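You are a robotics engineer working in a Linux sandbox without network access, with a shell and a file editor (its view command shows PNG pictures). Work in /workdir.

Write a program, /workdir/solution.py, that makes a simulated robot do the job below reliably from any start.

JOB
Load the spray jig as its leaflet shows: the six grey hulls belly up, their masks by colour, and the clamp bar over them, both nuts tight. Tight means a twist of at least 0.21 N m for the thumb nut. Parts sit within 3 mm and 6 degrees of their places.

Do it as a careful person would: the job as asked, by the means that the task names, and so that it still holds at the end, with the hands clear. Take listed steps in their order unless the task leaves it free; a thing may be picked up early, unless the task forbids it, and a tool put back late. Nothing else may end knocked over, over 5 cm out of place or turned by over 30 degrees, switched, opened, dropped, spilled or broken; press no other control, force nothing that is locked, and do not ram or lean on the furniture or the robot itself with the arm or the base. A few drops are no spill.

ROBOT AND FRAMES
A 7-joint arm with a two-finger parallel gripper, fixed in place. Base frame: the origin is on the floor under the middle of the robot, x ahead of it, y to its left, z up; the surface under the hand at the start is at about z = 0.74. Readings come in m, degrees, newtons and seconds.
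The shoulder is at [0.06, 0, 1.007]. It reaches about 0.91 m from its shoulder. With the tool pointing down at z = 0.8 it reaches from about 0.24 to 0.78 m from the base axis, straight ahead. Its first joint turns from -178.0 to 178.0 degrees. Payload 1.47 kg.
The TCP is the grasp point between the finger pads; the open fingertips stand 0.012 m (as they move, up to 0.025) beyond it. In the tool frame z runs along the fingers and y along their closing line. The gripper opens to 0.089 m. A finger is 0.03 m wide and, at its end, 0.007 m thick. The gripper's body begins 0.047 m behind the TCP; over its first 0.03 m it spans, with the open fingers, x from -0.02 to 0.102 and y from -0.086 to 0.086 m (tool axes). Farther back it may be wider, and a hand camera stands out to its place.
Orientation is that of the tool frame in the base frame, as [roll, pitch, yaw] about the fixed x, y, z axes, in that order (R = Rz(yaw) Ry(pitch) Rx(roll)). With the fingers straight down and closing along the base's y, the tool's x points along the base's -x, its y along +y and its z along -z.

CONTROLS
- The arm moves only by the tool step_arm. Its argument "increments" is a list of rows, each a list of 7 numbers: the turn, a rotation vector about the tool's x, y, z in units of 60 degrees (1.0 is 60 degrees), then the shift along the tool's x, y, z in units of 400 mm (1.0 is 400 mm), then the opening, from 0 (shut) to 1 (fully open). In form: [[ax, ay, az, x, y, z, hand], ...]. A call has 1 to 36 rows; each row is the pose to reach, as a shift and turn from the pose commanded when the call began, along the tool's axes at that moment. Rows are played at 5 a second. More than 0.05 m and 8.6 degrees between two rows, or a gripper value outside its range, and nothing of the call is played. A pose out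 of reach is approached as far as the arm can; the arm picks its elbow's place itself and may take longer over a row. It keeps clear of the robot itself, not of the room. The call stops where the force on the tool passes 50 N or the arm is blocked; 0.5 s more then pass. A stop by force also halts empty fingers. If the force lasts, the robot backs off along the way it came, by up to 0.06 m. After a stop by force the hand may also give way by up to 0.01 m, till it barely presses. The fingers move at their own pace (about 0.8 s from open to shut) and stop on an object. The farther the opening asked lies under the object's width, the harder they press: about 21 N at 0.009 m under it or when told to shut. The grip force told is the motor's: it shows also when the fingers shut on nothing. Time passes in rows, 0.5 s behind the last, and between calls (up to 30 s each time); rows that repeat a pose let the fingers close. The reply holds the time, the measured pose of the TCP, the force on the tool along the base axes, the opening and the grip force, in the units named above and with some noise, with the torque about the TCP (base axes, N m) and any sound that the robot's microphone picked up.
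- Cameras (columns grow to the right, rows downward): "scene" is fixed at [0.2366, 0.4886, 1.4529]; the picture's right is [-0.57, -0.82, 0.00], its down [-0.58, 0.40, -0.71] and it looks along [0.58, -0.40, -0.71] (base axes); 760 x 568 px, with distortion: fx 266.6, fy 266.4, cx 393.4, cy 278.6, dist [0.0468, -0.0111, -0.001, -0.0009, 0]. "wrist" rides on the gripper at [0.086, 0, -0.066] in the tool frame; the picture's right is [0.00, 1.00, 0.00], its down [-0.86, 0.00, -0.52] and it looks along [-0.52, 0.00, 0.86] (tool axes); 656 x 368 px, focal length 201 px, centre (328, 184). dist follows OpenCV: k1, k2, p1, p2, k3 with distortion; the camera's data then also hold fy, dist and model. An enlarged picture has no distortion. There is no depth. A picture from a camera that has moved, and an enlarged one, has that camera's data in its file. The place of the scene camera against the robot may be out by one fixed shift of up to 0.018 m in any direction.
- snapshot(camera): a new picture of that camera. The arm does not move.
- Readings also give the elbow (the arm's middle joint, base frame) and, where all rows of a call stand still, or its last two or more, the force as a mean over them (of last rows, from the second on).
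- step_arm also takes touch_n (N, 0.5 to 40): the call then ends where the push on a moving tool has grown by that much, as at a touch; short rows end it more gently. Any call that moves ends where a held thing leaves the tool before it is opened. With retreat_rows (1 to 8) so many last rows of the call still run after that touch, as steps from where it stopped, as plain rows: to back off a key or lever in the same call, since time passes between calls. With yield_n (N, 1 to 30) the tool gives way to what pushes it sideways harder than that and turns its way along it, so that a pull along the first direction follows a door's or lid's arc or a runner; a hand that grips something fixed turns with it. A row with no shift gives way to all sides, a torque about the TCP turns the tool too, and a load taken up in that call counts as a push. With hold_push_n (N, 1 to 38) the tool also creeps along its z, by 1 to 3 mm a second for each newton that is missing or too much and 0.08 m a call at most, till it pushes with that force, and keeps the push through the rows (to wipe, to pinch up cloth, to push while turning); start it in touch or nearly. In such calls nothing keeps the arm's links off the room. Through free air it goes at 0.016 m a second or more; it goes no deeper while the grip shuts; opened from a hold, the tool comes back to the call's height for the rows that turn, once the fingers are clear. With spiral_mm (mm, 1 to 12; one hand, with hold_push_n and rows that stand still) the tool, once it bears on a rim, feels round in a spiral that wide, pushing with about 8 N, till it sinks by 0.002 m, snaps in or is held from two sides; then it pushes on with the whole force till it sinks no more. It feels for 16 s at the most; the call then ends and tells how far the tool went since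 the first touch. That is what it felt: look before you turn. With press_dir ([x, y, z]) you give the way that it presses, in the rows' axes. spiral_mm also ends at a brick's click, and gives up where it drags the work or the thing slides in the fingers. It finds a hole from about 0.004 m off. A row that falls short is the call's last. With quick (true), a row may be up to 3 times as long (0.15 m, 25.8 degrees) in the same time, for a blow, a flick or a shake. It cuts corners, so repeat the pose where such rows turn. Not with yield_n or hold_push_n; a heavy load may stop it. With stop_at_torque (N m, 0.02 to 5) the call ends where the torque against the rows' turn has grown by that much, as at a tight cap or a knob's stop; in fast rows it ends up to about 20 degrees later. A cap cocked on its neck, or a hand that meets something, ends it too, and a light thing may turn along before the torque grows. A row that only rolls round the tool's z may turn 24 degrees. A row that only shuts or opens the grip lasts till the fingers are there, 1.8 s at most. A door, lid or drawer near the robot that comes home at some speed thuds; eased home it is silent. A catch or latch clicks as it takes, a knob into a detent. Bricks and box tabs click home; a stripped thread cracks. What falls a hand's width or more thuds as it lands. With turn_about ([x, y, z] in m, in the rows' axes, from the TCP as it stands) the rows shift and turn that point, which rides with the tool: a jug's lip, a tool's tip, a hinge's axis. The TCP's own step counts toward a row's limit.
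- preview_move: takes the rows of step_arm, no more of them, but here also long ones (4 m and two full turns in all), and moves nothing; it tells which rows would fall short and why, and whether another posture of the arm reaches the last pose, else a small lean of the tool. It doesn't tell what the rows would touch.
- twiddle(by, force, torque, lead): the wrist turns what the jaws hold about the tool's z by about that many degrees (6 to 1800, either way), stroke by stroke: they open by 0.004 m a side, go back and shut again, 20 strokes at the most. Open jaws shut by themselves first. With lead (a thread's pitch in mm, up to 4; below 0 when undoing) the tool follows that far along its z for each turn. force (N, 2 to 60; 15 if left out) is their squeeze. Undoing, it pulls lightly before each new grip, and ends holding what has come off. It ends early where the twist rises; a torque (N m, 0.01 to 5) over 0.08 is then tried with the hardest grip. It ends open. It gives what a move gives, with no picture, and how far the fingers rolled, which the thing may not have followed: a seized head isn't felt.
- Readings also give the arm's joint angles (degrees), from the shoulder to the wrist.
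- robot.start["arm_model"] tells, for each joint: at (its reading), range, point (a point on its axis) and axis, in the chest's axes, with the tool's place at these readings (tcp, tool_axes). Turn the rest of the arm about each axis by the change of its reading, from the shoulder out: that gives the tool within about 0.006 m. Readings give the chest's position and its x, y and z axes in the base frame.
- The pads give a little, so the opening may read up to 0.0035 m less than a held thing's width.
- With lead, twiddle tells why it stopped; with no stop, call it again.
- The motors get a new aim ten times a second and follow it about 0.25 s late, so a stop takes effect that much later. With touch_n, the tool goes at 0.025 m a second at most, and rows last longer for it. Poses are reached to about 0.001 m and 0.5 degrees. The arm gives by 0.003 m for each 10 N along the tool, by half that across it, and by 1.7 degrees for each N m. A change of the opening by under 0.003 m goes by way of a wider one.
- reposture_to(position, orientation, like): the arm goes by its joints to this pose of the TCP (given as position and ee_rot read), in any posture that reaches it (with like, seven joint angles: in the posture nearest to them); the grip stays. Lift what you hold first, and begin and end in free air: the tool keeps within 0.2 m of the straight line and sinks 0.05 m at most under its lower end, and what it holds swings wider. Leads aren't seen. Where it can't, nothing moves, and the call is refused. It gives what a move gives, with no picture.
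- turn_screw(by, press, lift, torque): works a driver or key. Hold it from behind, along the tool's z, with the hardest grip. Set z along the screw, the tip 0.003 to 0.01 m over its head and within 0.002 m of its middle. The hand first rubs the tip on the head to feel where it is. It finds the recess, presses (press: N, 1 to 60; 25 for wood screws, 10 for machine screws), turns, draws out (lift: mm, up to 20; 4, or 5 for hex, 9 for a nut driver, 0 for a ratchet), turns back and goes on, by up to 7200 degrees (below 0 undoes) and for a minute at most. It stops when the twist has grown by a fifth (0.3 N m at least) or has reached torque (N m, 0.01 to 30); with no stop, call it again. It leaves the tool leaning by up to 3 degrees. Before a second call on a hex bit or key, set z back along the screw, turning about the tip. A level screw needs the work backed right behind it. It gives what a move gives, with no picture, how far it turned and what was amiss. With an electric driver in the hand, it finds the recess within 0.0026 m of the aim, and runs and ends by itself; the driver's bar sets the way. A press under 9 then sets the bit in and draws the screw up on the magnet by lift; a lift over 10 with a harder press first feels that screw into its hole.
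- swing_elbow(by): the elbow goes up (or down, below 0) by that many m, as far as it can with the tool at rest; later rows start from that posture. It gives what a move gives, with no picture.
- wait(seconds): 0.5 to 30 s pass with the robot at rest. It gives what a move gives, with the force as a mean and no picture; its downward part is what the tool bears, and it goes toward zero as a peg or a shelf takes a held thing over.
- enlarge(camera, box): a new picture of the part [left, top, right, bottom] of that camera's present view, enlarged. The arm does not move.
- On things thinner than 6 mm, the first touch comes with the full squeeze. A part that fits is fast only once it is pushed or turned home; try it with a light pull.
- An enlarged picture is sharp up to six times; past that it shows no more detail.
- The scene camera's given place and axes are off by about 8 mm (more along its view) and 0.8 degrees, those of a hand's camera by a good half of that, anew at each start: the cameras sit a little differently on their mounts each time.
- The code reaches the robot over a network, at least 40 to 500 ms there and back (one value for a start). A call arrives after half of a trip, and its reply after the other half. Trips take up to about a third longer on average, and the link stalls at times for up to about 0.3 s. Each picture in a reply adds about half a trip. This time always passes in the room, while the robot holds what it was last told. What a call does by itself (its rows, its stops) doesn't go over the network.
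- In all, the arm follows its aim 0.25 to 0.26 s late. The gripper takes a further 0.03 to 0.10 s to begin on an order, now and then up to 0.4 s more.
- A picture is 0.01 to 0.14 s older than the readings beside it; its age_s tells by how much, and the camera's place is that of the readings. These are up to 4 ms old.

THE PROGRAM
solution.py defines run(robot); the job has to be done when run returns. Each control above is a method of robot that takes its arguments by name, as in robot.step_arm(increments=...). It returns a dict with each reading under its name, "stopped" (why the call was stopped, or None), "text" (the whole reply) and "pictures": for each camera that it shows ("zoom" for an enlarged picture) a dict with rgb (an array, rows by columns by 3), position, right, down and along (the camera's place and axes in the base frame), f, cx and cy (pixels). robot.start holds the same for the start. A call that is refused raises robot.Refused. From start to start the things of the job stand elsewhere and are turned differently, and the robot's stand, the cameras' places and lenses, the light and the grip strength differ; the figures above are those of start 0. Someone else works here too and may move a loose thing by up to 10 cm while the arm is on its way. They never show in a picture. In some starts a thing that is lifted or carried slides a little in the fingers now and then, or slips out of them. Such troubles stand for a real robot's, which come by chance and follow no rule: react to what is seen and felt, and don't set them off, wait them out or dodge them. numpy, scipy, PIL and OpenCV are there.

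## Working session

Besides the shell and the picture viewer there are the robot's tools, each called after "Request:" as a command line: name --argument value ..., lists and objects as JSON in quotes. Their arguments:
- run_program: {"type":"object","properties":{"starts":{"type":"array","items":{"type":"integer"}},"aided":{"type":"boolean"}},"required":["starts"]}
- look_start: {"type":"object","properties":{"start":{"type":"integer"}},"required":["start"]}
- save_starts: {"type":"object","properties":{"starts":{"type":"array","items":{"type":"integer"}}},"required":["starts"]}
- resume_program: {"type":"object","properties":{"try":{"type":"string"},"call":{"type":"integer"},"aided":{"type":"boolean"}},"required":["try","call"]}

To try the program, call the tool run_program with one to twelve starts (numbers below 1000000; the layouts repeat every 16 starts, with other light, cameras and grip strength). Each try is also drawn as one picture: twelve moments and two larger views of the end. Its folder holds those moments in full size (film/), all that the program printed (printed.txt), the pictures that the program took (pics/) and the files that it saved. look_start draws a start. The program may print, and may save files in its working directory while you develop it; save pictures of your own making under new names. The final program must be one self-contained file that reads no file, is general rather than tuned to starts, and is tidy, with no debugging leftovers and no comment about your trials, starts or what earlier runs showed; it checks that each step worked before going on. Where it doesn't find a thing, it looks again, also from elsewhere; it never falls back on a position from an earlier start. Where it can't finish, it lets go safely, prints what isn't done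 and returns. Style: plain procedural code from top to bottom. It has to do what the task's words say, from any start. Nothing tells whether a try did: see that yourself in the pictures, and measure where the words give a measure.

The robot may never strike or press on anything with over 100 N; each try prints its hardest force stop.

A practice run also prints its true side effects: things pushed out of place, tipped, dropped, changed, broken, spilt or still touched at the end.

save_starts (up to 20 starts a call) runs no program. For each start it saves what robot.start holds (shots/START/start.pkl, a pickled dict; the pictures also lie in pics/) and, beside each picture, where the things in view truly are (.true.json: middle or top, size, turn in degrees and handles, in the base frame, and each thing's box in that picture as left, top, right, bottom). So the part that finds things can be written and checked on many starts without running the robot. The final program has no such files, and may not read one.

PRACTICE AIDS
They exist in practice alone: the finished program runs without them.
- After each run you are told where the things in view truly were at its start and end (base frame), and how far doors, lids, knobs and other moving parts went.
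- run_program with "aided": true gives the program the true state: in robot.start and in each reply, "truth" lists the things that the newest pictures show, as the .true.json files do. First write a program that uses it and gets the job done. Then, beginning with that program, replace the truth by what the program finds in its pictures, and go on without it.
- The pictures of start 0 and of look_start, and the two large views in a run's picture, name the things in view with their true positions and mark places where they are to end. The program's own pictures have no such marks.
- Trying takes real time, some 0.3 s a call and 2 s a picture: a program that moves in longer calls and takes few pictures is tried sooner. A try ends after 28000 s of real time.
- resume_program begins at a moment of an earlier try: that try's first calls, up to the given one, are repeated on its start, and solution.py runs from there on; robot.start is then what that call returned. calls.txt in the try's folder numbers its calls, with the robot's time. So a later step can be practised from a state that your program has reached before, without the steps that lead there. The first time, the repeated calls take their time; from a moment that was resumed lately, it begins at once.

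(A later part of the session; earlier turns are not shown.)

```bash
cd /workdir; cat src/a_head.py src/b_move.py src/c_shapes.py
```

```text
"""Loads the spray jig: hulls, masks, spacer sleeves, clamp bar, washers and thumb nuts, in the leaflet's order.

All work is done in the jig's frame: x along the jig, y towards its leaflet, z up from the floor.
Lengths are in metres and angles in degrees. A pose is a 4 x 4 matrix.
"""
from functools import lru_cache, partial
from itertools import permutations, product

import cv2
import numpy as np
from scipy.optimize import least_squares
from scipy.spatial.transform import Rotation

# The arm and its hand camera.
SHOULDER = np.array([0.06, 0.0, 1.007])
UPPER_ARM, FOREARM, WRIST_OFFSET, TOOL_LENGTH = 0.2977, 0.3512, 0.076, 0.2468
FULL_OPENING, FELL_SHORT = 0.0887, 'the arm fell short'
PICTURE = np.array([656, 368])
FAINT_EDGE = 0.14
CAMERA_MOUNT = np.array([[0, -0.85585, -0.51718, 0.0864], [1, 0, 0, 0], [0, -0.51718, 0.85585, -0.0657], [0, 0, 0, 1]])

# The bench and the jig.
TABLE, PLATE = 0.740, 0.752
NESTS = (-0.160, -0.096, -0.032, 0.032, 0.096, 0.160)
STUDS, STUD = (-0.212, 0.212), (0.006, 0.006, 0.810)
PIN_Y, PIN = 0.059, (0.005, 0.005, 0.777)
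LABEL_X, LABEL_Y = 0.204, -0.0566
LEAFLET_FOOT, LEAFLET_SLOPE = 0.072, 61

# How things look: size, height of the top face, height at which they lie, colours, and the least share of edges to be seen.
KINDS = {
    'bar': {'size': (0.448, 0.018, 0.008), 'face': 0.008, 'floor': 0.754, 'colours': ('blue',), 'least': 0.45},
    'mask': {'size': (0.130, 0.0465, 0.010), 'face': 0.010, 'floor': TABLE, 'colours': ('green', 'brown', 'black'), 'least': 0.5},
    'hull': {'size': (0.100, 0.041, 0.018), 'face': 0.016, 'floor': TABLE, 'colours': ('grey',), 'least': 0.42},
    'nut': {'size': (0.028, 0.028, 0.012), 'face': 0.012, 'floor': 0.743, 'colours': ('brass',), 'least': 0.33},
    'sleeve': {'size': (0.016, 0.016, 0.037), 'face': 0.037, 'floor': 0.742, 'colours': ('cream',), 'least': 0.33},
    'washer': {'size': (0.022, 0.022, 0.004), 'face': 0.004, 'floor': 0.750, 'colours': ('grey',), 'least': 0.47},
}
KNOB, BOARD, BELLY, NUT = (0.018, 0.016, 0.028), (0.408, 0.084, 0.006), 0.0142, KINDS['nut']['size'][0]

# The leaflet's steps: where the parts go, their turn and height there, how far above that they meet the jig,
# the gap at which they may be let go, the height on the part at which it is gripped, and how the hand may be pitched to it.
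STEPS = {
    'hull': {'places': NESTS, 'yaw': 90, 'seat': PLATE, 'rim': 0.005, 'gap': 0.002, 'grip': 0.010, 'pitches': (-20, 30)},
    'mask': {'places': NESTS, 'yaw': 90, 'seat': 0.761, 'rim': 0.010, 'gap': 0.0025, 'grip': 0.018, 'pitches': (-20, 50)},
    'sleeve': {'places': STUDS, 'yaw': 0, 'seat': PLATE, 'rim': 0.058, 'gap': 0.005, 'grip': 0.025, 'pitches': (-50, 50)},
    'bar': {'places': (0.0,), 'yaw': 0, 'seat': 0.789, 'rim': 0.021, 'gap': 0.005, 'grip': 0.002, 'pitches': (0, 0)},
    'washer': {'places': STUDS, 'yaw': 0, 'seat': 0.797, 'rim': 0.013, 'gap': 0.005, 'grip': 0.0045, 'pitches': (-20, 20)},
    'nut': {'places': STUDS, 'yaw': 0, 'seat': 0.801, 'rim': 0.009, 'gap': 0.0085, 'grip': 0.008, 'pitches': (0, 0)},
}

# Ways of working: the height at which a carried part clears the jig, how far above a part it stops to look,
# and how much it opens to let go.
CARRY, HOVER, RELEASE = 0.822, 0.045, 0.007

# Half of the wrist's stroke on a nut, the number of strokes that tighten it, and the twists in N m
# of which it must then withstand one: the lesser ones are for a grip that slips.
HALF_STROKE, HARD_STROKES, TWISTS = 132, 5, (0.29, 0.28, 0.27, 0.26, 0.25, 0.24, 0.23, 0.23)

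state = {}


class Trouble(Exception):
    """A step that cannot be finished."""


# ---------------------------------------------------------------- geometry

def wrap(angle):
    return (angle + 180) % 360 - 180


def pose(x=0.0, y=0.0, z=0.0, yaw=0.0, pitch=0.0, roll=0.0):
    matrix = np.eye(4)
    matrix[:3, :3] = Rotation.from_euler('ZYX', [yaw, pitch, roll], degrees=True).as_matrix()
    matrix[:3, 3] = x, y, z
    return matrix


def hand_pose(x, y, z, yaw, pitch=0.0, roll=0.0):
    """The tool pointing down with its camera on the side given by yaw; pitch swings the fingers to that side."""
    return pose(x, y, z, yaw, roll=180) @ pose(pitch=pitch, roll=roll)


def twist(vector):
    """The pose made of a shift and a rotation vector in radians."""
    matrix = np.eye(4)
    matrix[:3, :3] = cv2.Rodrigues(np.array(vector[3:], float))[0]
    matrix[:3, 3] = vector[:3]
    return matrix


def untwist(matrix):
    return np.r_[matrix[:3, 3], Rotation.from_matrix(matrix[:3, :3]).as_rotvec()]


def inverse(matrix):
    return np.linalg.inv(matrix)


def apply(matrix, points):
    return np.asarray(points, float) @ matrix[:3, :3].T + matrix[:3, 3]


def raised(matrix, height):
    return pose(z=height) @ matrix


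def moved_to(matrix, x, y, z):
    result = matrix.copy()
    result[:3, 3] = x, y, z
    return result


def difference(a, b):
    """The distance and the angle between two poses."""
    step = untwist(inverse(a) @ b)
    return np.linalg.norm(step[:3]), np.degrees(np.linalg.norm(step[3:]))


def heading(matrix):
    return np.degrees(np.arctan2(matrix[1, 0], matrix[0, 0]))


def lean(matrix):
    """The angle between a pose's z axis and the upright."""
    return np.degrees(np.arccos(min(1.0, abs(matrix[2, 2]))))


def hand_yaw(tool):
    return np.degrees(np.arctan2(tool[1, 1], tool[0, 1])) + 90


def shoulder():
    return apply(state['from_base'], SHOULDER)


def bearing(point):
    """The direction in which the shoulder sees a point."""
    return np.degrees(np.arctan2(point[1] - shoulder()[1], point[0] - shoulder()[0]))


def fingertip(opening):
    """How far the fingertips stand beyond the TCP."""
    return np.sqrt(0.055 ** 2 - (opening / 2 - 0.0088) ** 2) - 0.02974


def posture(tool):
    """With the elbow up: the wrist's distance from the shoulder, the wrist's bend and the last joint's angle."""
    along = tool[:3, 2]
    flange = tool[:3, 3] - TOOL_LENGTH * along - shoulder()
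    forearm = np.r_[flange[:2], 0.0]
    for _ in range(6):
        across = forearm - (forearm @ along) * along
        across /= np.linalg.norm(across) + 1e-9
        wrist = flange - WRIST_OFFSET * across
        span, level = np.linalg.norm(wrist), np.linalg.norm(wrist[:2])
        corner = np.arccos(np.clip((span ** 2 + FOREARM ** 2 - UPPER_ARM ** 2) / (2 * span * FOREARM), -1, 1))
        slope = np.arctan2(wrist[2], level) - corner - np.radians(12.75)
        forearm = np.r_[np.cos(slope) * wrist[:2] / level, np.sin(slope)]
    return span, np.degrees(np.arccos(forearm @ along)), -np.degrees(np.arctan2(across @ tool[:3, 1], across @ tool[:3, 0]))


# ---------------------------------------------------------------- moving

def note(reply):
    state['reply'] = reply
    roll, pitch, yaw = reply['ee_rot']
    state['tool'] = state['from_base'] @ pose(*reply['position'], yaw, pitch, roll)
    return reply


def play(robot, poses, opening=None, **options):
    """Runs the tool through the poses. Returns why it stopped early, or None."""
    if opening is not None:
        state['opening'] = opening
    hand = float(np.clip(state['opening'] / FULL_OPENING, 0, 1))
    for first in range(0, len(poses), 36):
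        batch = poses[first:first + 36]
        steps = [untwist(inverse(state['aim']) @ target) for target in batch]
        rows = [[*(np.degrees(step[3:]) / 60).tolist(), *(step[:3] / 0.4).tolist(), hand] for step in steps]
        stopped = note(robot.step_arm(increments=rows, **options))['stopped']
        distance, angle = difference(batch[-1], state['tool'])
        if stopped or distance > 0.008 or angle > 3:
            state['aim'] = state['tool']
            return stopped or FELL_SHORT
        # The commanded pose is not reported, so its estimate leans on the readings, the more the longer the move.
        trust = min(0.7, 0.2 + 2 * np.linalg.norm(steps[-1][:3]))
        error = untwist(inverse(batch[-1]) @ state['tool'])
        state['aim'] = batch[-1] @ twist(error * np.repeat([trust, 0.25], 3))
    return None


def line(start, end, step=0.04):
    """Poses from start to end. The hand turns the way round that keeps the last joint off its ends."""
    yaws = [bearing(at[:3, 3]) + wrap(hand_yaw(at) - bearing(at[:3, 3])) for at in (start, end)]
    swing = wrap(bearing(end[:3, 3]) - bearing(start[:3, 3])) - bearing(end[:3, 3]) + bearing(start[:3, 3])
    turn = yaws[1] - yaws[0] + swing
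    if abs(wrap(turn)) < 5:
        turn = wrap(turn)
    tilt = pose(yaw=-yaws[0]) @ start
    change = untwist(inverse(tilt) @ pose(yaw=-yaws[1]) @ end)[3:]
    shift = end[:3, 3] - start[:3, 3]
    count = int(max(1, np.ceil(np.linalg.norm(shift) / step), np.ceil((abs(turn) + np.degrees(np.linalg.norm(change))) / 8.2)))
    return [moved_to(pose(yaw=yaws[0] + turn * share) @ tilt @ twist([0, 0, 0, *change * share]), *start[:3, 3] + shift * share)
            for share in np.arange(1, count + 1) / count]


def move(robot, *targets, opening=None, step=0.04):
    """A move through free air. Upright stretches are taken slowly. An arm that lags behind gets a second chance."""
    poses = [state['aim']]
    for target in targets:
        distance, angle = difference(poses[-1], target)
        if distance > 0.002 or angle > 1 or target is targets[-1]:
            upright = np.linalg.norm(target[:2, 3] - poses[-1][:2, 3]) < 0.005
            poses += line(poses[-1], target, min(step, 0.025) if upright else step)
    stopped = play(robot, poses[1:] + poses[-1:], opening)
    if stopped == FELL_SHORT:
        reached = np.argmin([np.dot(difference(at, state['tool']), (1, 0.005)) for at in poses])
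        stopped = play(robot, line(state['aim'], poses[reached], 0.01) + poses[reached:])
    if stopped:
        raise Trouble('a move was cut short: ' + stopped)


def settle(robot, target, length=0.0):
    """Feels its way to a nearby pose and nudges the tool till both ends of a thing of that length stand true."""
    if feel(robot, target, 5):
        if difference(state['tool'], target)[0] > 0.0035:
            raise Trouble('something is in the way of the hand')
        target = moved_to(target, *target[:2, 3], state['tool'][2, 3])
    for _ in range(4):
        shift, turn = (state['tool'] - target)[:3, 3], untwist(state['tool'] @ inverse(target))[5]
        if np.linalg.norm(shift) + abs(turn) * length / 2 < 0.0008 + length / 1500:
            break
        nudged = moved_to(twist([0, 0, 0, 0, 0, -0.7 * turn]) @ state['aim'], *state['aim'][:3, 3] - 0.7 * shift)
        play(robot, line(state['aim'], nudged))


def feel(robot, target, force):
    """A slow move that ends at a touch. Returns whether it did."""
    return play(robot, line(state['aim'], target, 0.005), touch_n=force) is not None


def set_fingers(robot, opening):
    play(robot, [state['aim']], opening)
    return state['reply']['width']


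def holds_small_part():
    return state['held'] is not None and is_round(state['held']['kind'])


def hang(tool):
    """How far the fingers, and what they hold, reach below the TCP."""
    held = state['held']
    return 0.03 if held is None else tool[2, 3] - body_points({**held, 'pose': tool @ held['grip']})[:, 2].min()


def lane(start, end):
    """The ends of the stretch along the bench, with the hand upright. It is laid so that a part can land well, should it fall:
    small parts go over the flat middle of the board, hulls and masks lengthwise beside the studs."""
    kind = state['held'] and state['held']['kind']
    y = -0.137 if holds_small_part() else -0.05 if kind in (None, 'bar') else -0.035
    ends = [(np.clip(at[0, 3], -0.36, 0.36), y, TABLE if holds_small_part() else at[2, 3]) for at in (start, end)]
    yaws = [hand_yaw(start), hand_yaw(end)]
    if kind in ('hull', 'mask'):
        crosswise = abs(state['held']['grip'][1, 0]) > 0.7
        options = sorted((90 * crosswise, 90 * crosswise + 180), key=lambda yaw: abs(wrap(yaw - yaws[0])))
        yaws = [max(options, key=lambda yaw: all(abs(wrap(yaw - bearing(point))) < 155 for point in ends))] * 2
    return [hand_pose(*point, yaw) for point, yaw in zip(ends, yaws)]


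def stretch(ends, depth):
    """Two poses, raised till what hangs that far below them clears the jig.
    Where the hand has room, a small part stays just above the other loose things."""
    def above(height):
        return [raised(tool, max(0, height + depth - tool[2, 3])) for tool in ends]

    part = state['held']
    if holds_small_part():
        tops = [body_points(other)[:, 2].max() for other in state['parts'] if other is not part and other['seat'] is None]
        low = above(max(tops + [0.76]) + 0.014)
        points = np.vstack([hand_points(part['width'], part['width']), body_points({**part, 'pose': part['grip']})])
        if clearance(np.vstack([apply(tool, points) for tool in line(*low, 0.01)]), solids(part)) > 0.01:
            return low
    return above(CARRY)


def travel(robot, target, opening=None):
    """Goes up, along the bench, and out to the target, slowly with a small part. A target close by is reached directly."""
    way = [state['aim'], target]
    distance, angle = difference(*way)
    if distance > 0.05 or angle > 20:
        way[1:1] = lane(*way)
        depth = max(hang(tool) for tool in way)
        way = [tool for ends in zip(way, way[1:]) for tool in stretch(ends, depth)] + [target]
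    move(robot, *way, opening=opening, step=0.025 if holds_small_part() else 0.04)


def change_frame(origin):
    """Makes the given pose of the jig the origin of all further work."""
    for name in ('from_base', 'aim', 'tool'):
        state[name] = inverse(origin) @ state[name]
    state['jig'] = np.eye(4)


# ---------------------------------------------------------------- shapes
# A shape is an array of points on edges: place, direction, and the normals of the two faces that meet there.
# Shapes are written in millimetres, with the origin in the middle of the part's underside.

UP, NONE = np.array([0.0, 0.0, 1.0]), np.zeros(3)


def edge(start, end, face=UP, other=NONE, spacing=2.0):
    start, end = np.array(start, float), np.array(end, float)
    length = np.linalg.norm(end - start)
    count = max(1, round(length / spacing))
    return np.array([[(start + (end - start) * (k + 0.5) / count) / 1000, (end - start) / length, face, other] for k in range(count)])


def rectangle(length, width, z, spacing=2.0):
    corners = np.array([[1, -1], [1, 1], [-1, 1], [-1, -1]]) * [length / 2, width / 2]
    return np.vstack([edge([*start, z], [*end, z], spacing=spacing) for start, end in zip(corners, np.roll(corners, -1, axis=0))])


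def outward(angle, slope=0.0):
    return pose(yaw=angle, pitch=-slope)[:3, 0]


def ring(radius, z, x=0.0, slopes=(90, 90)):
    """A level circle. The slopes are those of its faces' normals: 0 outward, 90 up, 180 inward."""
    return np.array([[(radius * outward(angle) + [x, 0, z]) / 1000, outward(angle + 90), *(outward(angle, slope) for slope in slopes)]
                     for angle in range(0, 360, 9)])


def tube(radius, height, bevel, bore, lead):
    """A bevelled cylinder with a chamfered bore, with lines down its side of which two show as its outline."""
    edges = []
    for z, side in ((0, -1), (height, 1)):
        edges += [ring(radius, z - side * bevel, slopes=(0, 45 * side)), ring(radius - bevel, z, slopes=(45 * side, 90 * side)),
                  ring(bore + lead, z, slopes=(90 * side, 90 * side)), ring(bore, z - side * lead, slopes=(135 * side, 135 * side))]
    return np.vstack(edges + [edge(radius * outward(angle) + UP, radius * outward(angle) + (height - 1) * UP, outward(angle - 5), outward(angle + 5), 1.5)
                              for angle in range(0, 360, 10)])


def hull_shape():
    """Belly up, with the sloping plate towards +x: two screw holes, the belly's ends, the tracks and the fenders."""
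    edges = [ring(2.4, 14.2, x) for x in (-42.5, 26)] + [edge((x, -13, 14.2), (x, 13, 14.2)) for x in (-45, 41.5)]
    for side in (-1, 1):
        for y in (14.6 * side, 20.1 * side):
            track = [(-47, y, 11.5), (-33, y, 18), (34, y, 18), (46, y, 11.5)]
            edges += [edge(start, end, spacing=4) for start, end in zip(track, track[1:])]
        edges.append(edge((-48, 20.5 * side, 3), (48, 20.5 * side, 3), np.array([0, side, 0]), spacing=4))
    return np.vstack(edges)


def placed(shape, at):
    return shape @ at[:3, :3].T + [at[:3, 3], NONE, NONE, NONE]


def showing(shape, eye):
    """Which edges can be seen from a point: creases with a face turned to it, and the outline of a round side."""
    first, second = np.einsum('nfk,nk->fn', shape[:, 2:], eye - shape[:, 0]) > 0
    return np.where(np.isclose((shape[:, 2] * shape[:, 3]).sum(axis=1), np.cos(np.radians(10))), first != second, first | second)


def hand_boxes(opening):
    """The hand as boxes in the tool's frame, each given by two corners: fingers first, then body and camera."""
    half, tip = opening / 2, fingertip(opening)
    finger = [[(-0.015, half, tip - 0.018), (0.015, half + 0.007, tip)],
              [(-0.015, half, tip - 0.034), (0.015, half + 0.014, tip - 0.018)],
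              [(-0.018, half, tip - 0.057), (0.018, half + 0.023, tip - 0.034)],
              [(-0.018, half, tip - 0.072), (0.018, half + 0.040, tip - 0.057)]]
    links = 0.048 + 0.43 * opening
    body = [[(-0.020, -links, -0.075), (0.020, links, -0.047)], [(-0.028, -0.052, -0.09), (0.028, 0.052, -0.05)],
            [(-0.056, -0.018, -0.125), (0, 0.018, -0.085)], [(-0.047, -0.047, -0.3), (0.047, 0.047, -0.09)],
            [(0, -0.015, -0.1), (0.107, 0.015, -0.058)]]
    return np.sort(np.vstack([finger, np.array(finger) * [1, -1, 1], body]), axis=1)


def box_points(low, high):
    """Points on the faces of a box."""
    axes = [np.linspace(start, end, int(np.clip((end - start) / 0.008 + 2, 3, 14))) for start, end in zip(low, high)]
    points = np.stack(np.meshgrid(*axes), axis=-1).reshape(-1, 3)
    return points[np.any(np.isclose(points, low) | np.isclose(points, high), axis=1)]


LEAFLET = pose(0, LEAFLET_FOOT, TABLE, roll=LEAFLET_SLOPE)
FALLEN = pose(x=-0.0185, z=0.008, pitch=90)
SHAPES = {
    'label': rectangle(37.2, 18.6, 0, spacing=1),
    'board': rectangle(408, 84, 6, spacing=4),
    'hull': hull_shape(),
    'mask': np.vstack([rectangle(130, 46.5, 10), ring(2.5, 10, -59), ring(2.5, 10, 59), rectangle(17.5, 15.5, 28)]),
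    'sleeve': tube(8, 36.9, 0.4, 3.45, 0.6),
    'bar': np.vstack([rectangle(448, 18, 8, spacing=4), ring(4, 8, -212), ring(4, 8, 212)]),
    'washer': tube(10.95, 4, 0.4, 3.45, 0.6),
    'nut': np.vstack([tube(13.7, 11.8, 0.56, 3.3, 1.0), ring(10.95, 11.9)]),
}
```

```bash
cd /workdir; cat src/d_see.py src/e_jig.py src/f_find.py
```

```text
# ---------------------------------------------------------------- seeing

def photograph(robot, points=None, margin=0.0):
    """A view from the hand camera, enlarged so that it takes in the points and a margin round them."""
    middle, half = PICTURE / 2, PICTURE / 2
    if points is not None:
        points = apply(inverse(state['tool'] @ state['mount']), points)
        low, high = ((points[:, :2] + side * margin) / np.maximum(points[:, 2:], 0.01) * state['focal'] + middle for side in (-1, 1))
        low, high = np.clip(low.min(axis=0), 0, PICTURE), np.clip(high.max(axis=0), 0, PICTURE)
        half = half * max(1 / 6, *(high - low) / PICTURE)
        middle = np.clip((low + high) / 2, half, PICTURE - half)
    box = np.r_[middle - half, middle + half].round().astype(int).tolist()
    return develop(robot.enlarge(camera='wrist', box=box)['pictures']['zoom'])


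def develop(picture):
    """A view: the picture with the tool's pose. The camera's reported place has a steady offset from the arm's readings."""
    told = np.eye(4)
    told[:3] = np.c_[picture['right'], picture['down'], picture['along'], picture['position']]
    expected = inverse(state['from_base']) @ state['tool'] @ CAMERA_MOUNT
    state['offsets'].append(np.r_[told[:3, 3] - expected[:3, 3], untwist(told @ inverse(expected))[3:]])
    offset = np.median(state['offsets'], axis=0)
    camera = moved_to(twist([0, 0, 0, *-offset[3:]]) @ told, *told[:3, 3] - offset[:3])
    return {'image': np.array(picture['rgb'], np.float32) / state['white'], 'opening': state['reply']['width'],
            'tool': state['from_base'] @ camera @ inverse(CAMERA_MOUNT),
            'focal': picture['f'], 'centre': np.array([picture['cx'], picture['cy']]) - 0.5}


def camera_of(view):
    return view['tool'] @ state['mount']


def project(view, points):
    """The pixels of points that are given in the camera's frame."""
    return points[..., :2] / np.maximum(points[..., 2:], 0.001) * view['focal'] + view['centre']


def sample(view, pixels):
    pixels = pixels.astype(np.float32)
    return cv2.remap(view['image'], pixels[..., 0], pixels[..., 1], cv2.INTER_LINEAR, borderMode=cv2.BORDER_REPLICATE)


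def in_sight(view, points):
    """Which points, given in the camera's frame, lie in the picture and are not hidden by the hand."""
    pixels = project(view, points)
    seen = np.all((pixels > 2) & (pixels < np.array(view['image'].shape[1::-1]) - 3), axis=-1)
    eye, rays = state['mount'][:3, 3], points @ state['mount'][:3, :3].T + 1e-9
    for box in hand_boxes(view['opening'])[:10]:
        low, high = (box[0] - eye) / rays, (box[1] - eye) / rays
        entry, leaving = np.minimum(low, high).max(axis=-1), np.maximum(low, high).min(axis=-1)
        seen &= (entry > leaving) | (entry > 0.98) | (leaving < 0)
    return seen


def colours(view, points):
    """The colours at a grid of points, and which of them are in sight."""
    points = apply(inverse(camera_of(view)), points)
    return sample(view, project(view, points)), in_sight(view, points)


def colour_name(colour):
    red, green, blue = colour
    if blue > 1.4 * red + 0.05:
        return 'blue'
    if green > 1.13 * max(red, blue) + 0.01:
        return 'green'
    if red > 1.4 * blue + 0.05:
        return 'brown' if green < 0.685 * red else 'brass' if red > 2.3 * blue else 'wood'
    return 'black' if green < 0.35 else 'grey'


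def is_cream(colour):
    """Whether a colour, or each of an array of them, has the faint yellow of the sleeves, in light or in shadow."""
    red, green, blue = np.moveaxis(colour, -1, 0)
    return (green > 0.27) & (1.06 * blue < red) & (red < 1.4 * blue) & (green - blue > 0.35 * (red - blue)) & (green < 1.02 * red)


def shade(image):
    """Brightness on a scale on which an edge is about as strong in shadow as in light."""
    return np.log(image + 0.25)


def grid(middle, reach, z, step):
    xs, ys = (np.arange(middle[k] - reach[k], middle[k] + reach[k], step) for k in (0, 1))
    return np.dstack(np.meshgrid(xs, ys, [z]))


def edges_near(view, shape, place, values, reach):
    """For each point of a shape in sight: the edges across it in the picture, their weights, and how the values move it."""
    at = place(values)
    shape = shape[showing(shape, inverse(at)[:3, 3]) & in_sight(view, apply(at, shape[:, 0]))]
    steps = np.arange(-int(reach) - 2, int(reach) + 3)
    if not len(shape):
        return np.zeros((0, len(steps) - 4)), np.zeros((0, len(steps) - 4)), np.zeros((0, len(values)))
    pixels = project(view, apply(at, shape[:, 0]))
    along = project(view, apply(at, shape[:, 0] + 1e-4 * shape[:, 1])) - pixels
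    along /= np.linalg.norm(along, axis=1, keepdims=True) + 1e-12
    across = along[:, ::-1] * [1, -1]
    profile = np.mean([sample(view, (pixels + k * along)[:, None] + steps[:, None] * across[:, None]) for k in (-1, 0, 1)], axis=0)
    rise = np.linalg.norm(shade(profile[:, 2:]) - shade(profile[:, :-2]), axis=2)
    before, peak, after = rise[:, :-2], rise[:, 1:-1], rise[:, 2:]
    offsets = steps[2:-2] + np.clip(0.5 * (before - after) / np.minimum(before - 2 * peak + after, -1e-6), -1, 1)
    weights = ((peak >= before) & (peak > after)) * peak ** 2 / (peak ** 2 + FAINT_EDGE ** 2)
    slopes = [((project(view, apply(place(values + 1e-5 * unit), shape[:, 0])) - pixels) * across).sum(axis=1) / 1e-5 for unit in np.eye(len(values))]
    return offsets, weights, np.transpose(slopes)


def align(sights, spread, reach):
    """Fits shapes to pictures. A sight is a view, a shape, and the shape's pose in the camera's frame as a function of
    the values sought; spread tells how far each may lie from zero. Returns them and the share of edges that was found."""
    values, spread = np.zeros(len(spread)), np.array(spread)
    for reach in (reach, max(reach / 2, 4), 4):
        offsets, weights, slopes = (np.vstack(rows) for rows in zip(*[edges_near(*sight, values, reach) for sight in sights]))
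        change = np.zeros(len(values))
        for blur in np.geomspace(reach / 2, max(reach / 6, 1), 12):
            pull = weights * np.exp(-0.5 * ((offsets - (slopes @ change)[:, None]) / blur) ** 2)
            total = pull.sum(axis=1) + 1e-9
            trusted = slopes.T * total / (total + 0.3) / (2 + blur) ** 2
            change = np.linalg.solve(trusted @ slopes + np.diag(spread ** -2), trusted @ ((pull * offsets).sum(axis=1) / total) - values / spread ** 2)
        values = values + change
    return values, pull.max(axis=1).sum() / max(len(pull), 20)


# ---------------------------------------------------------------- the jig and its leaflet

def balance(view):
    """Takes the bright things in a view, other than glare, to be white."""
    image = view['image'][(view['image'] * state['white']).max(axis=2) < 252]
    low, high = np.percentile(image.sum(axis=1), (75, 90))
    white = np.median(image[(image.sum(axis=1) >= low) & (image.sum(axis=1) <= high)], axis=0)
    view['image'] /= white
    state['white'] = state['white'] * white


def labels_in(view, middle, reach, step):
    """The middles of the red patches that have the size of the jig's labels."""
    points = grid(middle, (reach, reach), PLATE, step)
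    image, seen = colours(view, points)
    red, green, blue = image.transpose(2, 0, 1)
    count, patches = cv2.connectedComponents(np.uint8(seen & (np.minimum(red - 2 * green + blue, red - blue) > 0.25 * red + 0.03)))
    found = []
    for number in range(1, count):
        centre, sides, _ = cv2.minAreaRect(np.float32(points[patches == number][:, :2] * 1000))
        if 11 < min(sides) < 26 and 28 < max(sides) < 46:
            found.append(np.array([*centre, 1000 * PLATE]) / 1000)
    return found


def jig_in(view):
    """The jig's pose from two labels with grey plate between them, or None."""
    for left, right in permutations(labels_in(view, view['tool'][:2, 3], 0.6, 0.002), 2):
        x, y, _ = right - left
        jig = pose(*(left + right)[:2] / 2, 0, np.degrees(np.arctan2(y, x))) @ pose(y=-LABEL_Y)
        if abs(np.hypot(x, y) - 2 * LABEL_X) < 0.025 and apply(inverse(jig), shoulder())[1] < 0:
            image, seen = colours(view, apply(jig, grid((0, -0.04), (0.17, 0.02), PLATE, 0.004)))
            if np.mean((image.min(axis=2) > np.maximum(0.3, 0.7 * image.max(axis=2))) & seen) > 0.75:
                return jig
    return None


def fit_labels(sightings, mount_spread):
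    """Finds the jig's pose, and how the camera really sits on the hand, from close pictures of the two labels."""
    def place(view, side, base):
        return lambda values: (inverse(camera_of(view) @ twist((base + values)[:6])) @ shifted_jig(base + values)
                               @ pose(side * LABEL_X, LABEL_Y, PLATE))

    def shifted_jig(values):
        return state['jig'] @ pose(values[6], values[7], 0, np.degrees(values[8]))

    def misfit(values):
        return np.hstack([values / spread] + [project(view, place(view, side, 0)(values)[:3, 3]) - pixel for view, side, pixel in sightings])

    spread = np.r_[np.repeat([0.004, 0.02], 3) * mount_spread, 0.02, 0.02, 0.05]
    rough = least_squares(misfit, np.zeros(9), x_scale=spread, loss='soft_l1', f_scale=3).x
    fine, support = align([(view, SHAPES['label'], place(view, side, rough)) for view, side, _ in sightings], spread, 10)
    state['jig'], state['mount'] = shifted_jig(rough + fine), state['mount'] @ twist((rough + fine)[:6])
    return support


def sight_label(view, side):
    """A list with the sighting of a label in a view, if it is there."""
    found = labels_in(view, apply(state['jig'], [side * LABEL_X, LABEL_Y, PLATE]), 0.05, 0.0005)
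    return [(view, side, project(view, apply(inverse(camera_of(view)), point))) for point in found[:1]]


def largest_patch(points, chosen):
    """The pose, length and width of the largest patch among the chosen points of a grid. The pose's x runs along it."""
    chosen = cv2.morphologyEx(np.uint8(chosen), cv2.MORPH_OPEN, np.ones((3, 3)))
    count, patches, measures, _ = cv2.connectedComponentsWithStats(chosen)
    if count < 2:
        return np.eye(4), 0.0, 0.0
    centre, sides, angle = cv2.minAreaRect(np.float32(1000 * points[patches == 1 + np.argmax(measures[1:, 4])][:, :2]))
    angle += 90 * (sides[0] < sides[1])
    return pose(centre[0] / 1000, centre[1] / 1000, 0, (angle + 90) % 180 - 90), max(sides) / 1000, min(sides) / 1000


def board_in(view):
    """The pose of the wooden board on which the bar and the washers lie. If it does not show, the pose known so far."""
    points = grid((0, -0.15), (0.3, 0.08), TABLE + BOARD[2], 0.001)
    red, green, blue = colours(view, points)[0].transpose(2, 0, 1)
    at, length, width = largest_patch(points, (red > 1.3 * blue) & (red < 2.3 * blue) & (green > 0.7 * red))
    if abs(length - BOARD[0]) > 0.02:
        return state['board']
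    return fit([view], 'board', at @ pose(0, (BOARD[1] - width) / 2, TABLE), [0.004, 0.004, 0, 0, 0, 0.02], 0.005)[0]


def mask_colours_in(view):
    """The masks' colours from left to right, read along the blue bar in the leaflet's view from above, or None."""
    points = grid((0.135, 0.05), (0.085, 0.03), 0, 0.0005)
    red, _, blue = colours(view, apply(LEAFLET, points))[0].transpose(2, 0, 1)
    bar, length, _ = largest_patch(points, blue > 1.4 * red + 0.05)
    names = []
    for nest in NESTS:
        spots = np.vstack([grid((nest, side), (0.019, 0.016), 0, 0.002) for side in (-0.035, 0.035)])
        image, seen = colours(view, apply(LEAFLET @ bar, spots * length / 0.396))
        votes = [colour_name(colour) for colour in image[seen]]
        names += [name for name, share in (('green', 0.25), ('brown', 0.25), ('black', 0.55)) if votes.count(name) > share * seen.size][:1]
    return names if length > 0.09 and len(names) == len(NESTS) else None


# ---------------------------------------------------------------- finding parts in a view
# A part is a dict with its kind, colour and pose, and with its seat once it is in place.

def is_round(kind):
    return KINDS[kind]['size'][0] == KINDS[kind]['size'][1]


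def middle_of(part):
    return apply(part['pose'], [0, 0, KINDS[part['kind']]['size'][2] / 2])


def colour_of(view, kind, at):
    """The name of the colour that a part's top face has, if the part lies at that pose, in the light round it."""
    angles = np.linspace(0, 2 * np.pi, 40)
    loop = np.c_[np.cos(angles), np.sin(angles), np.zeros(40)]
    loop = loop / np.linalg.norm(loop, 2 if is_round(kind) else np.inf, axis=1, keepdims=True) * KINDS[kind]['size']
    (face, around), seen = colours(view, apply(at @ pose(z=KINDS[kind]['face']), [0.36 * loop, 0.8 * loop]))
    light = np.clip(np.percentile(around.mean(axis=1), 75), 0.5, 1.2)
    return colour_name(np.median(face[seen[0]], axis=0) / light) if seen[0].mean() > 0.8 else None


def edge_field(image):
    """At each pixel, the cosine and sine of twice the edge's direction, scaled by how clear the edge is."""
    across, down = cv2.Sobel(shade(image), -1, 1, 0) / 4, cv2.Sobel(shade(image), -1, 0, 1) / 4
    field = np.dstack([(down ** 2 - across ** 2).sum(axis=2), -2 * (across * down).sum(axis=2)])
    return field / ((across ** 2 + down ** 2).sum(axis=2, keepdims=True) + FAINT_EDGE ** 2)


def doubled(runs):
    """Directions in the form in which an edge field holds them."""
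    angles = 2 * np.arctan2(runs[:, 1], runs[:, 0])
    return np.c_[np.cos(angles), np.sin(angles)]


def likely_places(kind, view, middle, reach, floor):
    """Poses at which the picture's edges run as the part's top edges would, the best first."""
    shape, face, step = SHAPES[kind], KINDS[kind]['face'], max(0.001, KINDS[kind]['size'][0] / 220)
    shape = shape[showing(shape, UP + [0, 1e-3, 0]) & (np.abs(shape[:, 0, 2] - face) < 0.005)]
    margin = int(np.linalg.norm(shape[:, 0, :2], axis=1).max() / step) + 1
    points = grid(middle, np.add(reach, margin * step), floor + face, step)
    image, seen = colours(view, points)
    field = cv2.GaussianBlur(edge_field(image) * seen[..., None], (0, 0), 1)
    yaws, scores = np.arange(0, 1 if is_round(kind) else 180, min(5, 200 / margin)), []
    for yaw in yaws:
        spots, runs = (shape[:, :2] @ pose(yaw=yaw)[:2, :3].T).transpose(1, 0, 2)
        template = np.zeros((2 * margin + 1, 2 * margin + 1, 2), np.float32)
        np.add.at(template, tuple(np.round(spots.T[::-1] / step).astype(int) + margin), doubled(runs))
        scores.append(cv2.matchTemplate(field, template, cv2.TM_CCORR) / len(shape))
    best = np.max(scores, axis=0)
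    rows, columns = np.nonzero((best == cv2.dilate(best, np.ones((9, 9)))) & (best > max(0.1, 0.35 * best.max())))
    return [pose(*points[row + margin, column + margin, :2], floor, yaws[np.argmax([score[row, column] for score in scores])])
            for row, column in sorted(zip(rows, columns), key=lambda peak: -best[peak])[:40]]


def likely_hulls(view, middle, reach, floor):
    """Poses at which two dark spots lie where a hull has its screw holes."""
    points = grid(middle, np.add(reach, 0.05), floor + BELLY, 0.0007)
    image, seen = colours(view, points)
    grey = cv2.GaussianBlur(shade(image).mean(axis=2), (0, 0), 1.3)
    depth = cv2.erode(grey, cv2.circle(np.zeros((15, 15), np.uint8), (7, 7), 6, 1)) - grey
    spots = points[(depth == cv2.dilate(depth, np.ones((9, 9)))) & (depth > 0.06) & seen]
    places = [pose(*first[:2], floor, np.degrees(np.arctan2(*(second - first)[1::-1]))) @ pose(x=0.0425)
              for first, second in permutations(spots, 2) if abs(np.linalg.norm(second - first) - 0.0685) < 0.003]
    return [at for at in places if np.all(np.abs(at[:2, 3] - middle) < reach)]


def likely_sleeves(view, middle, reach, floor):
    """Poses, standing or lying, in which a sleeve has the outline of a cream patch, and those at which its end may show."""
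    camera, places = camera_of(view), []
    cream = cv2.morphologyEx(np.uint8(is_cream(cv2.GaussianBlur(view['image'], (0, 0), 1))), cv2.MORPH_OPEN, np.ones((5, 5)))
    for contour in cv2.findContours(cream, cv2.RETR_EXTERNAL, cv2.CHAIN_APPROX_SIMPLE)[0]:
        patch, guesses = np.float32(cv2.convexHull(contour)), []
        ray = camera[:3, :3] @ [*(cv2.minAreaRect(patch)[0] - view['centre']) / view['focal'], 1]
        for at in [pose(z=floor)] + [pose(z=floor, yaw=yaw) @ FALLEN for yaw in range(0, 180, 10)]:
            height = middle_of({'kind': 'sleeve', 'pose': at})[2]
            at = pose(*(camera[:3, 3] + ray * (height - camera[2, 3]) / ray[2])[:2]) @ at
            outline = cv2.convexHull(np.float32(project(view, apply(inverse(camera) @ at, SHAPES['sleeve'][:, 0]))))
            shared = cv2.intersectConvexConvex(outline, patch)[0]
            guesses.append((shared / (cv2.contourArea(outline) + cv2.contourArea(patch) - shared + 1), at))
        places += [at for likeness, at in (guesses[0], max(guesses[1:], key=lambda guess: guess[0])) if likeness > 0.4]
    places = [at for at in places if np.all(np.abs(at[:2, 3] - middle) < np.add(reach, 0.02))]
    return places + likely_places('sleeve', view, middle, reach, floor)[:12]


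def fit(views, kind, guess, spread, leeway):
    """The pose of a part near a guess, and the share of its edges that the pictures show there.
    A sleeve has few edges, so it must show its colour as well."""
    def place(view):
        return lambda values: inverse(camera_of(view)) @ guess @ twist(values)

    reach = np.clip(leeway * views[0]['focal'] / np.linalg.norm((guess - camera_of(views[0]))[:3, 3]), 4, 60)
    values, support = align([(view, SHAPES[kind], place(view)) for view in views], np.maximum(spread, 1e-6), reach)
    at = guess @ twist(values)
    if kind == 'sleeve':
        image, seen = colours(views[0], apply(at, [box_points((-0.0045, -0.0045, 0.003), (0.0045, 0.0045, 0.034))]))
        support *= min(1, 1.5 * is_cream(image[seen]).sum() / max(seen.sum(), 1))
    return at, support


def tipped(kind, at):
    """The poses that a long part takes when it is tipped about an edge of its top face, or slid a little."""
    length, width, _ = KINDS[kind]['size']
    turns = [(pose(0, side * width / 2), pose(roll=angle)) for side in (-1, 1) for angle in (-40, -20, 20, 40)]
    turns += [(pose(side * length / 2), turn) for side in (-1, 1) for turn in (pose(pitch=-15), pose(pitch=15), pose(side * 0.005))]
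    hinges = [(raised(edge, KINDS[kind]['face']), turn) for edge, turn in turns]
    return [at @ hinge @ turn @ inverse(hinge) for hinge, turn in hinges]


def on_rim(middle, ray):
    """The poses in which a nut stands on its rim on the bench, on a line of sight."""
    spot = middle + ray * (TABLE + NUT / 2 - middle[2]) / ray[2]
    return [pose(*spot, yaw, 90) @ pose(z=-KINDS['nut']['size'][2] / 2) for yaw in range(0, 180, 15)]


def fit_askew(view, kind, guess, shares):
    """As fit, for a part that may lean or lie on top of something: the best of fits from several tilts, and from
    these shares of the way to the camera. A nut may stand on its rim. A long part is tipped further for as long as that helps."""
    def best_of(starts, leeway):
        fits = [fit([view], kind, start, spread, leeway) for start in starts]
        at, _ = max(fits, key=lambda result: result[1] * (is_round(kind) or may_rest(result[0])))
        return fit([view], kind, at, spread, 0.002)

    def may_rest(at):
        return lean(at) < 55 and TABLE - 0.004 < at[2, 3] < 0.795 and at[:3, 2] @ ray > 0.25 * np.linalg.norm(ray)

    middle = middle_of({'kind': kind, 'pose': guess})
    ray = camera_of(view)[:3, 3] - middle
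    spread = [0.004, 0.004, 0.004, 0.15, 0.15, 0.1 * (not is_round(kind))]
    at, support = best_of([pose(*middle + share * ray, 0, pitch, roll) @ pose(*-middle) @ guess
                           for share, pitch, roll in product(shares, (0, -18, 18), (0, -18, 18))], 0.003)
    if kind == 'nut':
        at, support = max((at, support), best_of(on_rim(middle, ray), 0.007), key=lambda result: result[1])
    for _ in range(0 if is_round(kind) else 4):
        further, better = best_of(tipped(kind, at), 0.009)
        if better < support + 0.01 or not may_rest(further):
            break
        at, support = further, better
    return at, support


def parts_in(view, kind, middle, reach, askew):
    """What may be parts of one kind in a region of a view. If they may lie askew, several heights and tilts are tried."""
    found, likely = [], {'hull': likely_hulls, 'sleeve': likely_sleeves}.get(kind, partial(likely_places, kind))
    for floor in (0.743, 0.757, 0.772, 0.787) + (0.8, STUD[2]) * (kind in ('bar', 'nut')) if askew else [KINDS[kind]['floor']]:
        for guess in likely(view, middle, reach, floor):
            colour = 'cream' if kind == 'sleeve' else colour_of(view, kind, guess)
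            if colour in KINDS[kind]['colours']:
                spread = [0.005, 0.005, 0.008, 0, 0, 0] if is_round(kind) else [0.005, 0.005, 0.0005, 0, 0, 0.1]
                spread[3:5] = [0.1 * (askew or lean(guess) > 45)] * 2
                spread[2] += 0.005 * askew
                at, support = fit([view], kind, guess, spread, 0.002 if kind == 'hull' else 0.004)
                found.append({'kind': kind, 'colour': colour, 'pose': at, 'support': support, 'seat': None, 'eye': camera_of(view)[:3, 3]})
    distinct = []
    for part in sorted(found, key=lambda part: -part['support']):
        if all(part['colour'] != other['colour'] or overlap(part, other) < 0.6 for other in distinct):
            distinct.append(part)
    for part in distinct[:10] if askew and kind != 'bar' else []:
        part['pose'], part['support'] = fit_askew(view, kind, part['pose'], [0])
    # A fit that is partly hidden, or free to lean, finds more of its edges by chance, so it is worth less.
    for part in distinct:
        part['worth'] = part['support'] * colours(view, [body_points(part)])[1].mean() - KINDS[kind]['least'] - 0.1 * askew
    return [part for part in distinct if part['support'] > KINDS[kind]['least'] and part['worth'] > -0.1]


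def overlap(first, second):
    """The share of the smaller of two parts that the other covers, as seen from above."""
    outlines = [cv2.convexHull(np.float32(1000 * body_points(part)[:, :2])) for part in (first, second)]
    return cv2.intersectConvexConvex(*outlines)[0] / min(cv2.contourArea(outline) for outline in outlines)


def body_points(part):
    length, width, height = KINDS[part['kind']]['size']
    return apply(part['pose'], box_points((-length / 2, -width / 2, 0), (length / 2, width / 2, height)))


def search(view, part, pivot, ranges):
    """Looks for a part round its supposed pose, within so many metres along and degrees about the pivot's axes.
    Returns its pose and the share of its edges that the picture shows there."""
    from_pivot, local = inverse(camera_of(view)) @ pivot, inverse(pivot) @ part['pose']
    shape = placed(SHAPES[part['kind']], local)
    shape = shape[showing(shape, inverse(from_pivot)[:3, 3]) & in_sight(view, apply(from_pivot, shape[:, 0]))]
    if len(shape) < 20:
        return part['pose'], 0.0
    blur = 0.0006 * view['focal'] / np.linalg.norm(from_pivot[:3, 3])
    field = {'image': cv2.GaussianBlur(edge_field(cv2.GaussianBlur(view['image'], (0, 0), 1)), (0, 0), blur)}
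    steps = np.repeat([0.001, np.degrees(0.001 / np.linalg.norm(shape[:, 0], axis=1).max())], 3)
    values = [np.arange(-(limit // step), limit // step + 1) * step for limit, step in zip(ranges, steps)]
    shifts, guesses = np.array(list(product(*values[:3]))), []
    for turn in product(*values[3:]):
        turned = placed(shape, from_pivot @ twist([0, 0, 0, *np.radians(turn)]))
        runs = doubled(project(view, turned[:, 0] + 1e-4 * turned[:, 1]) - project(view, turned[:, 0]))
        scores = (sample(field, project(view, turned[:, 0] + (shifts @ from_pivot[:3, :3].T)[:, None])) * runs).sum(axis=(1, 2))
        guesses += [(scores[best], np.r_[shifts[best], np.radians(turn)]) for best in np.argsort(-scores)[:2]]
    guesses.sort(key=lambda guess: -guess[0])
    starts = [part['pose']] + [pivot @ twist(guess) @ local for _, guess in guesses[:4]]
    spread = [0.001, 0.001, 0.001] + ([0.08, 0.08, 0] if is_round(part['kind']) else [0.02, 0.02, 0.02])
    best, _ = max((fit([view], part['kind'], start, spread, 0.0015) for start in starts), key=lambda result: result[1])
    return fit([view], part['kind'], best, spread, 0.001)
```

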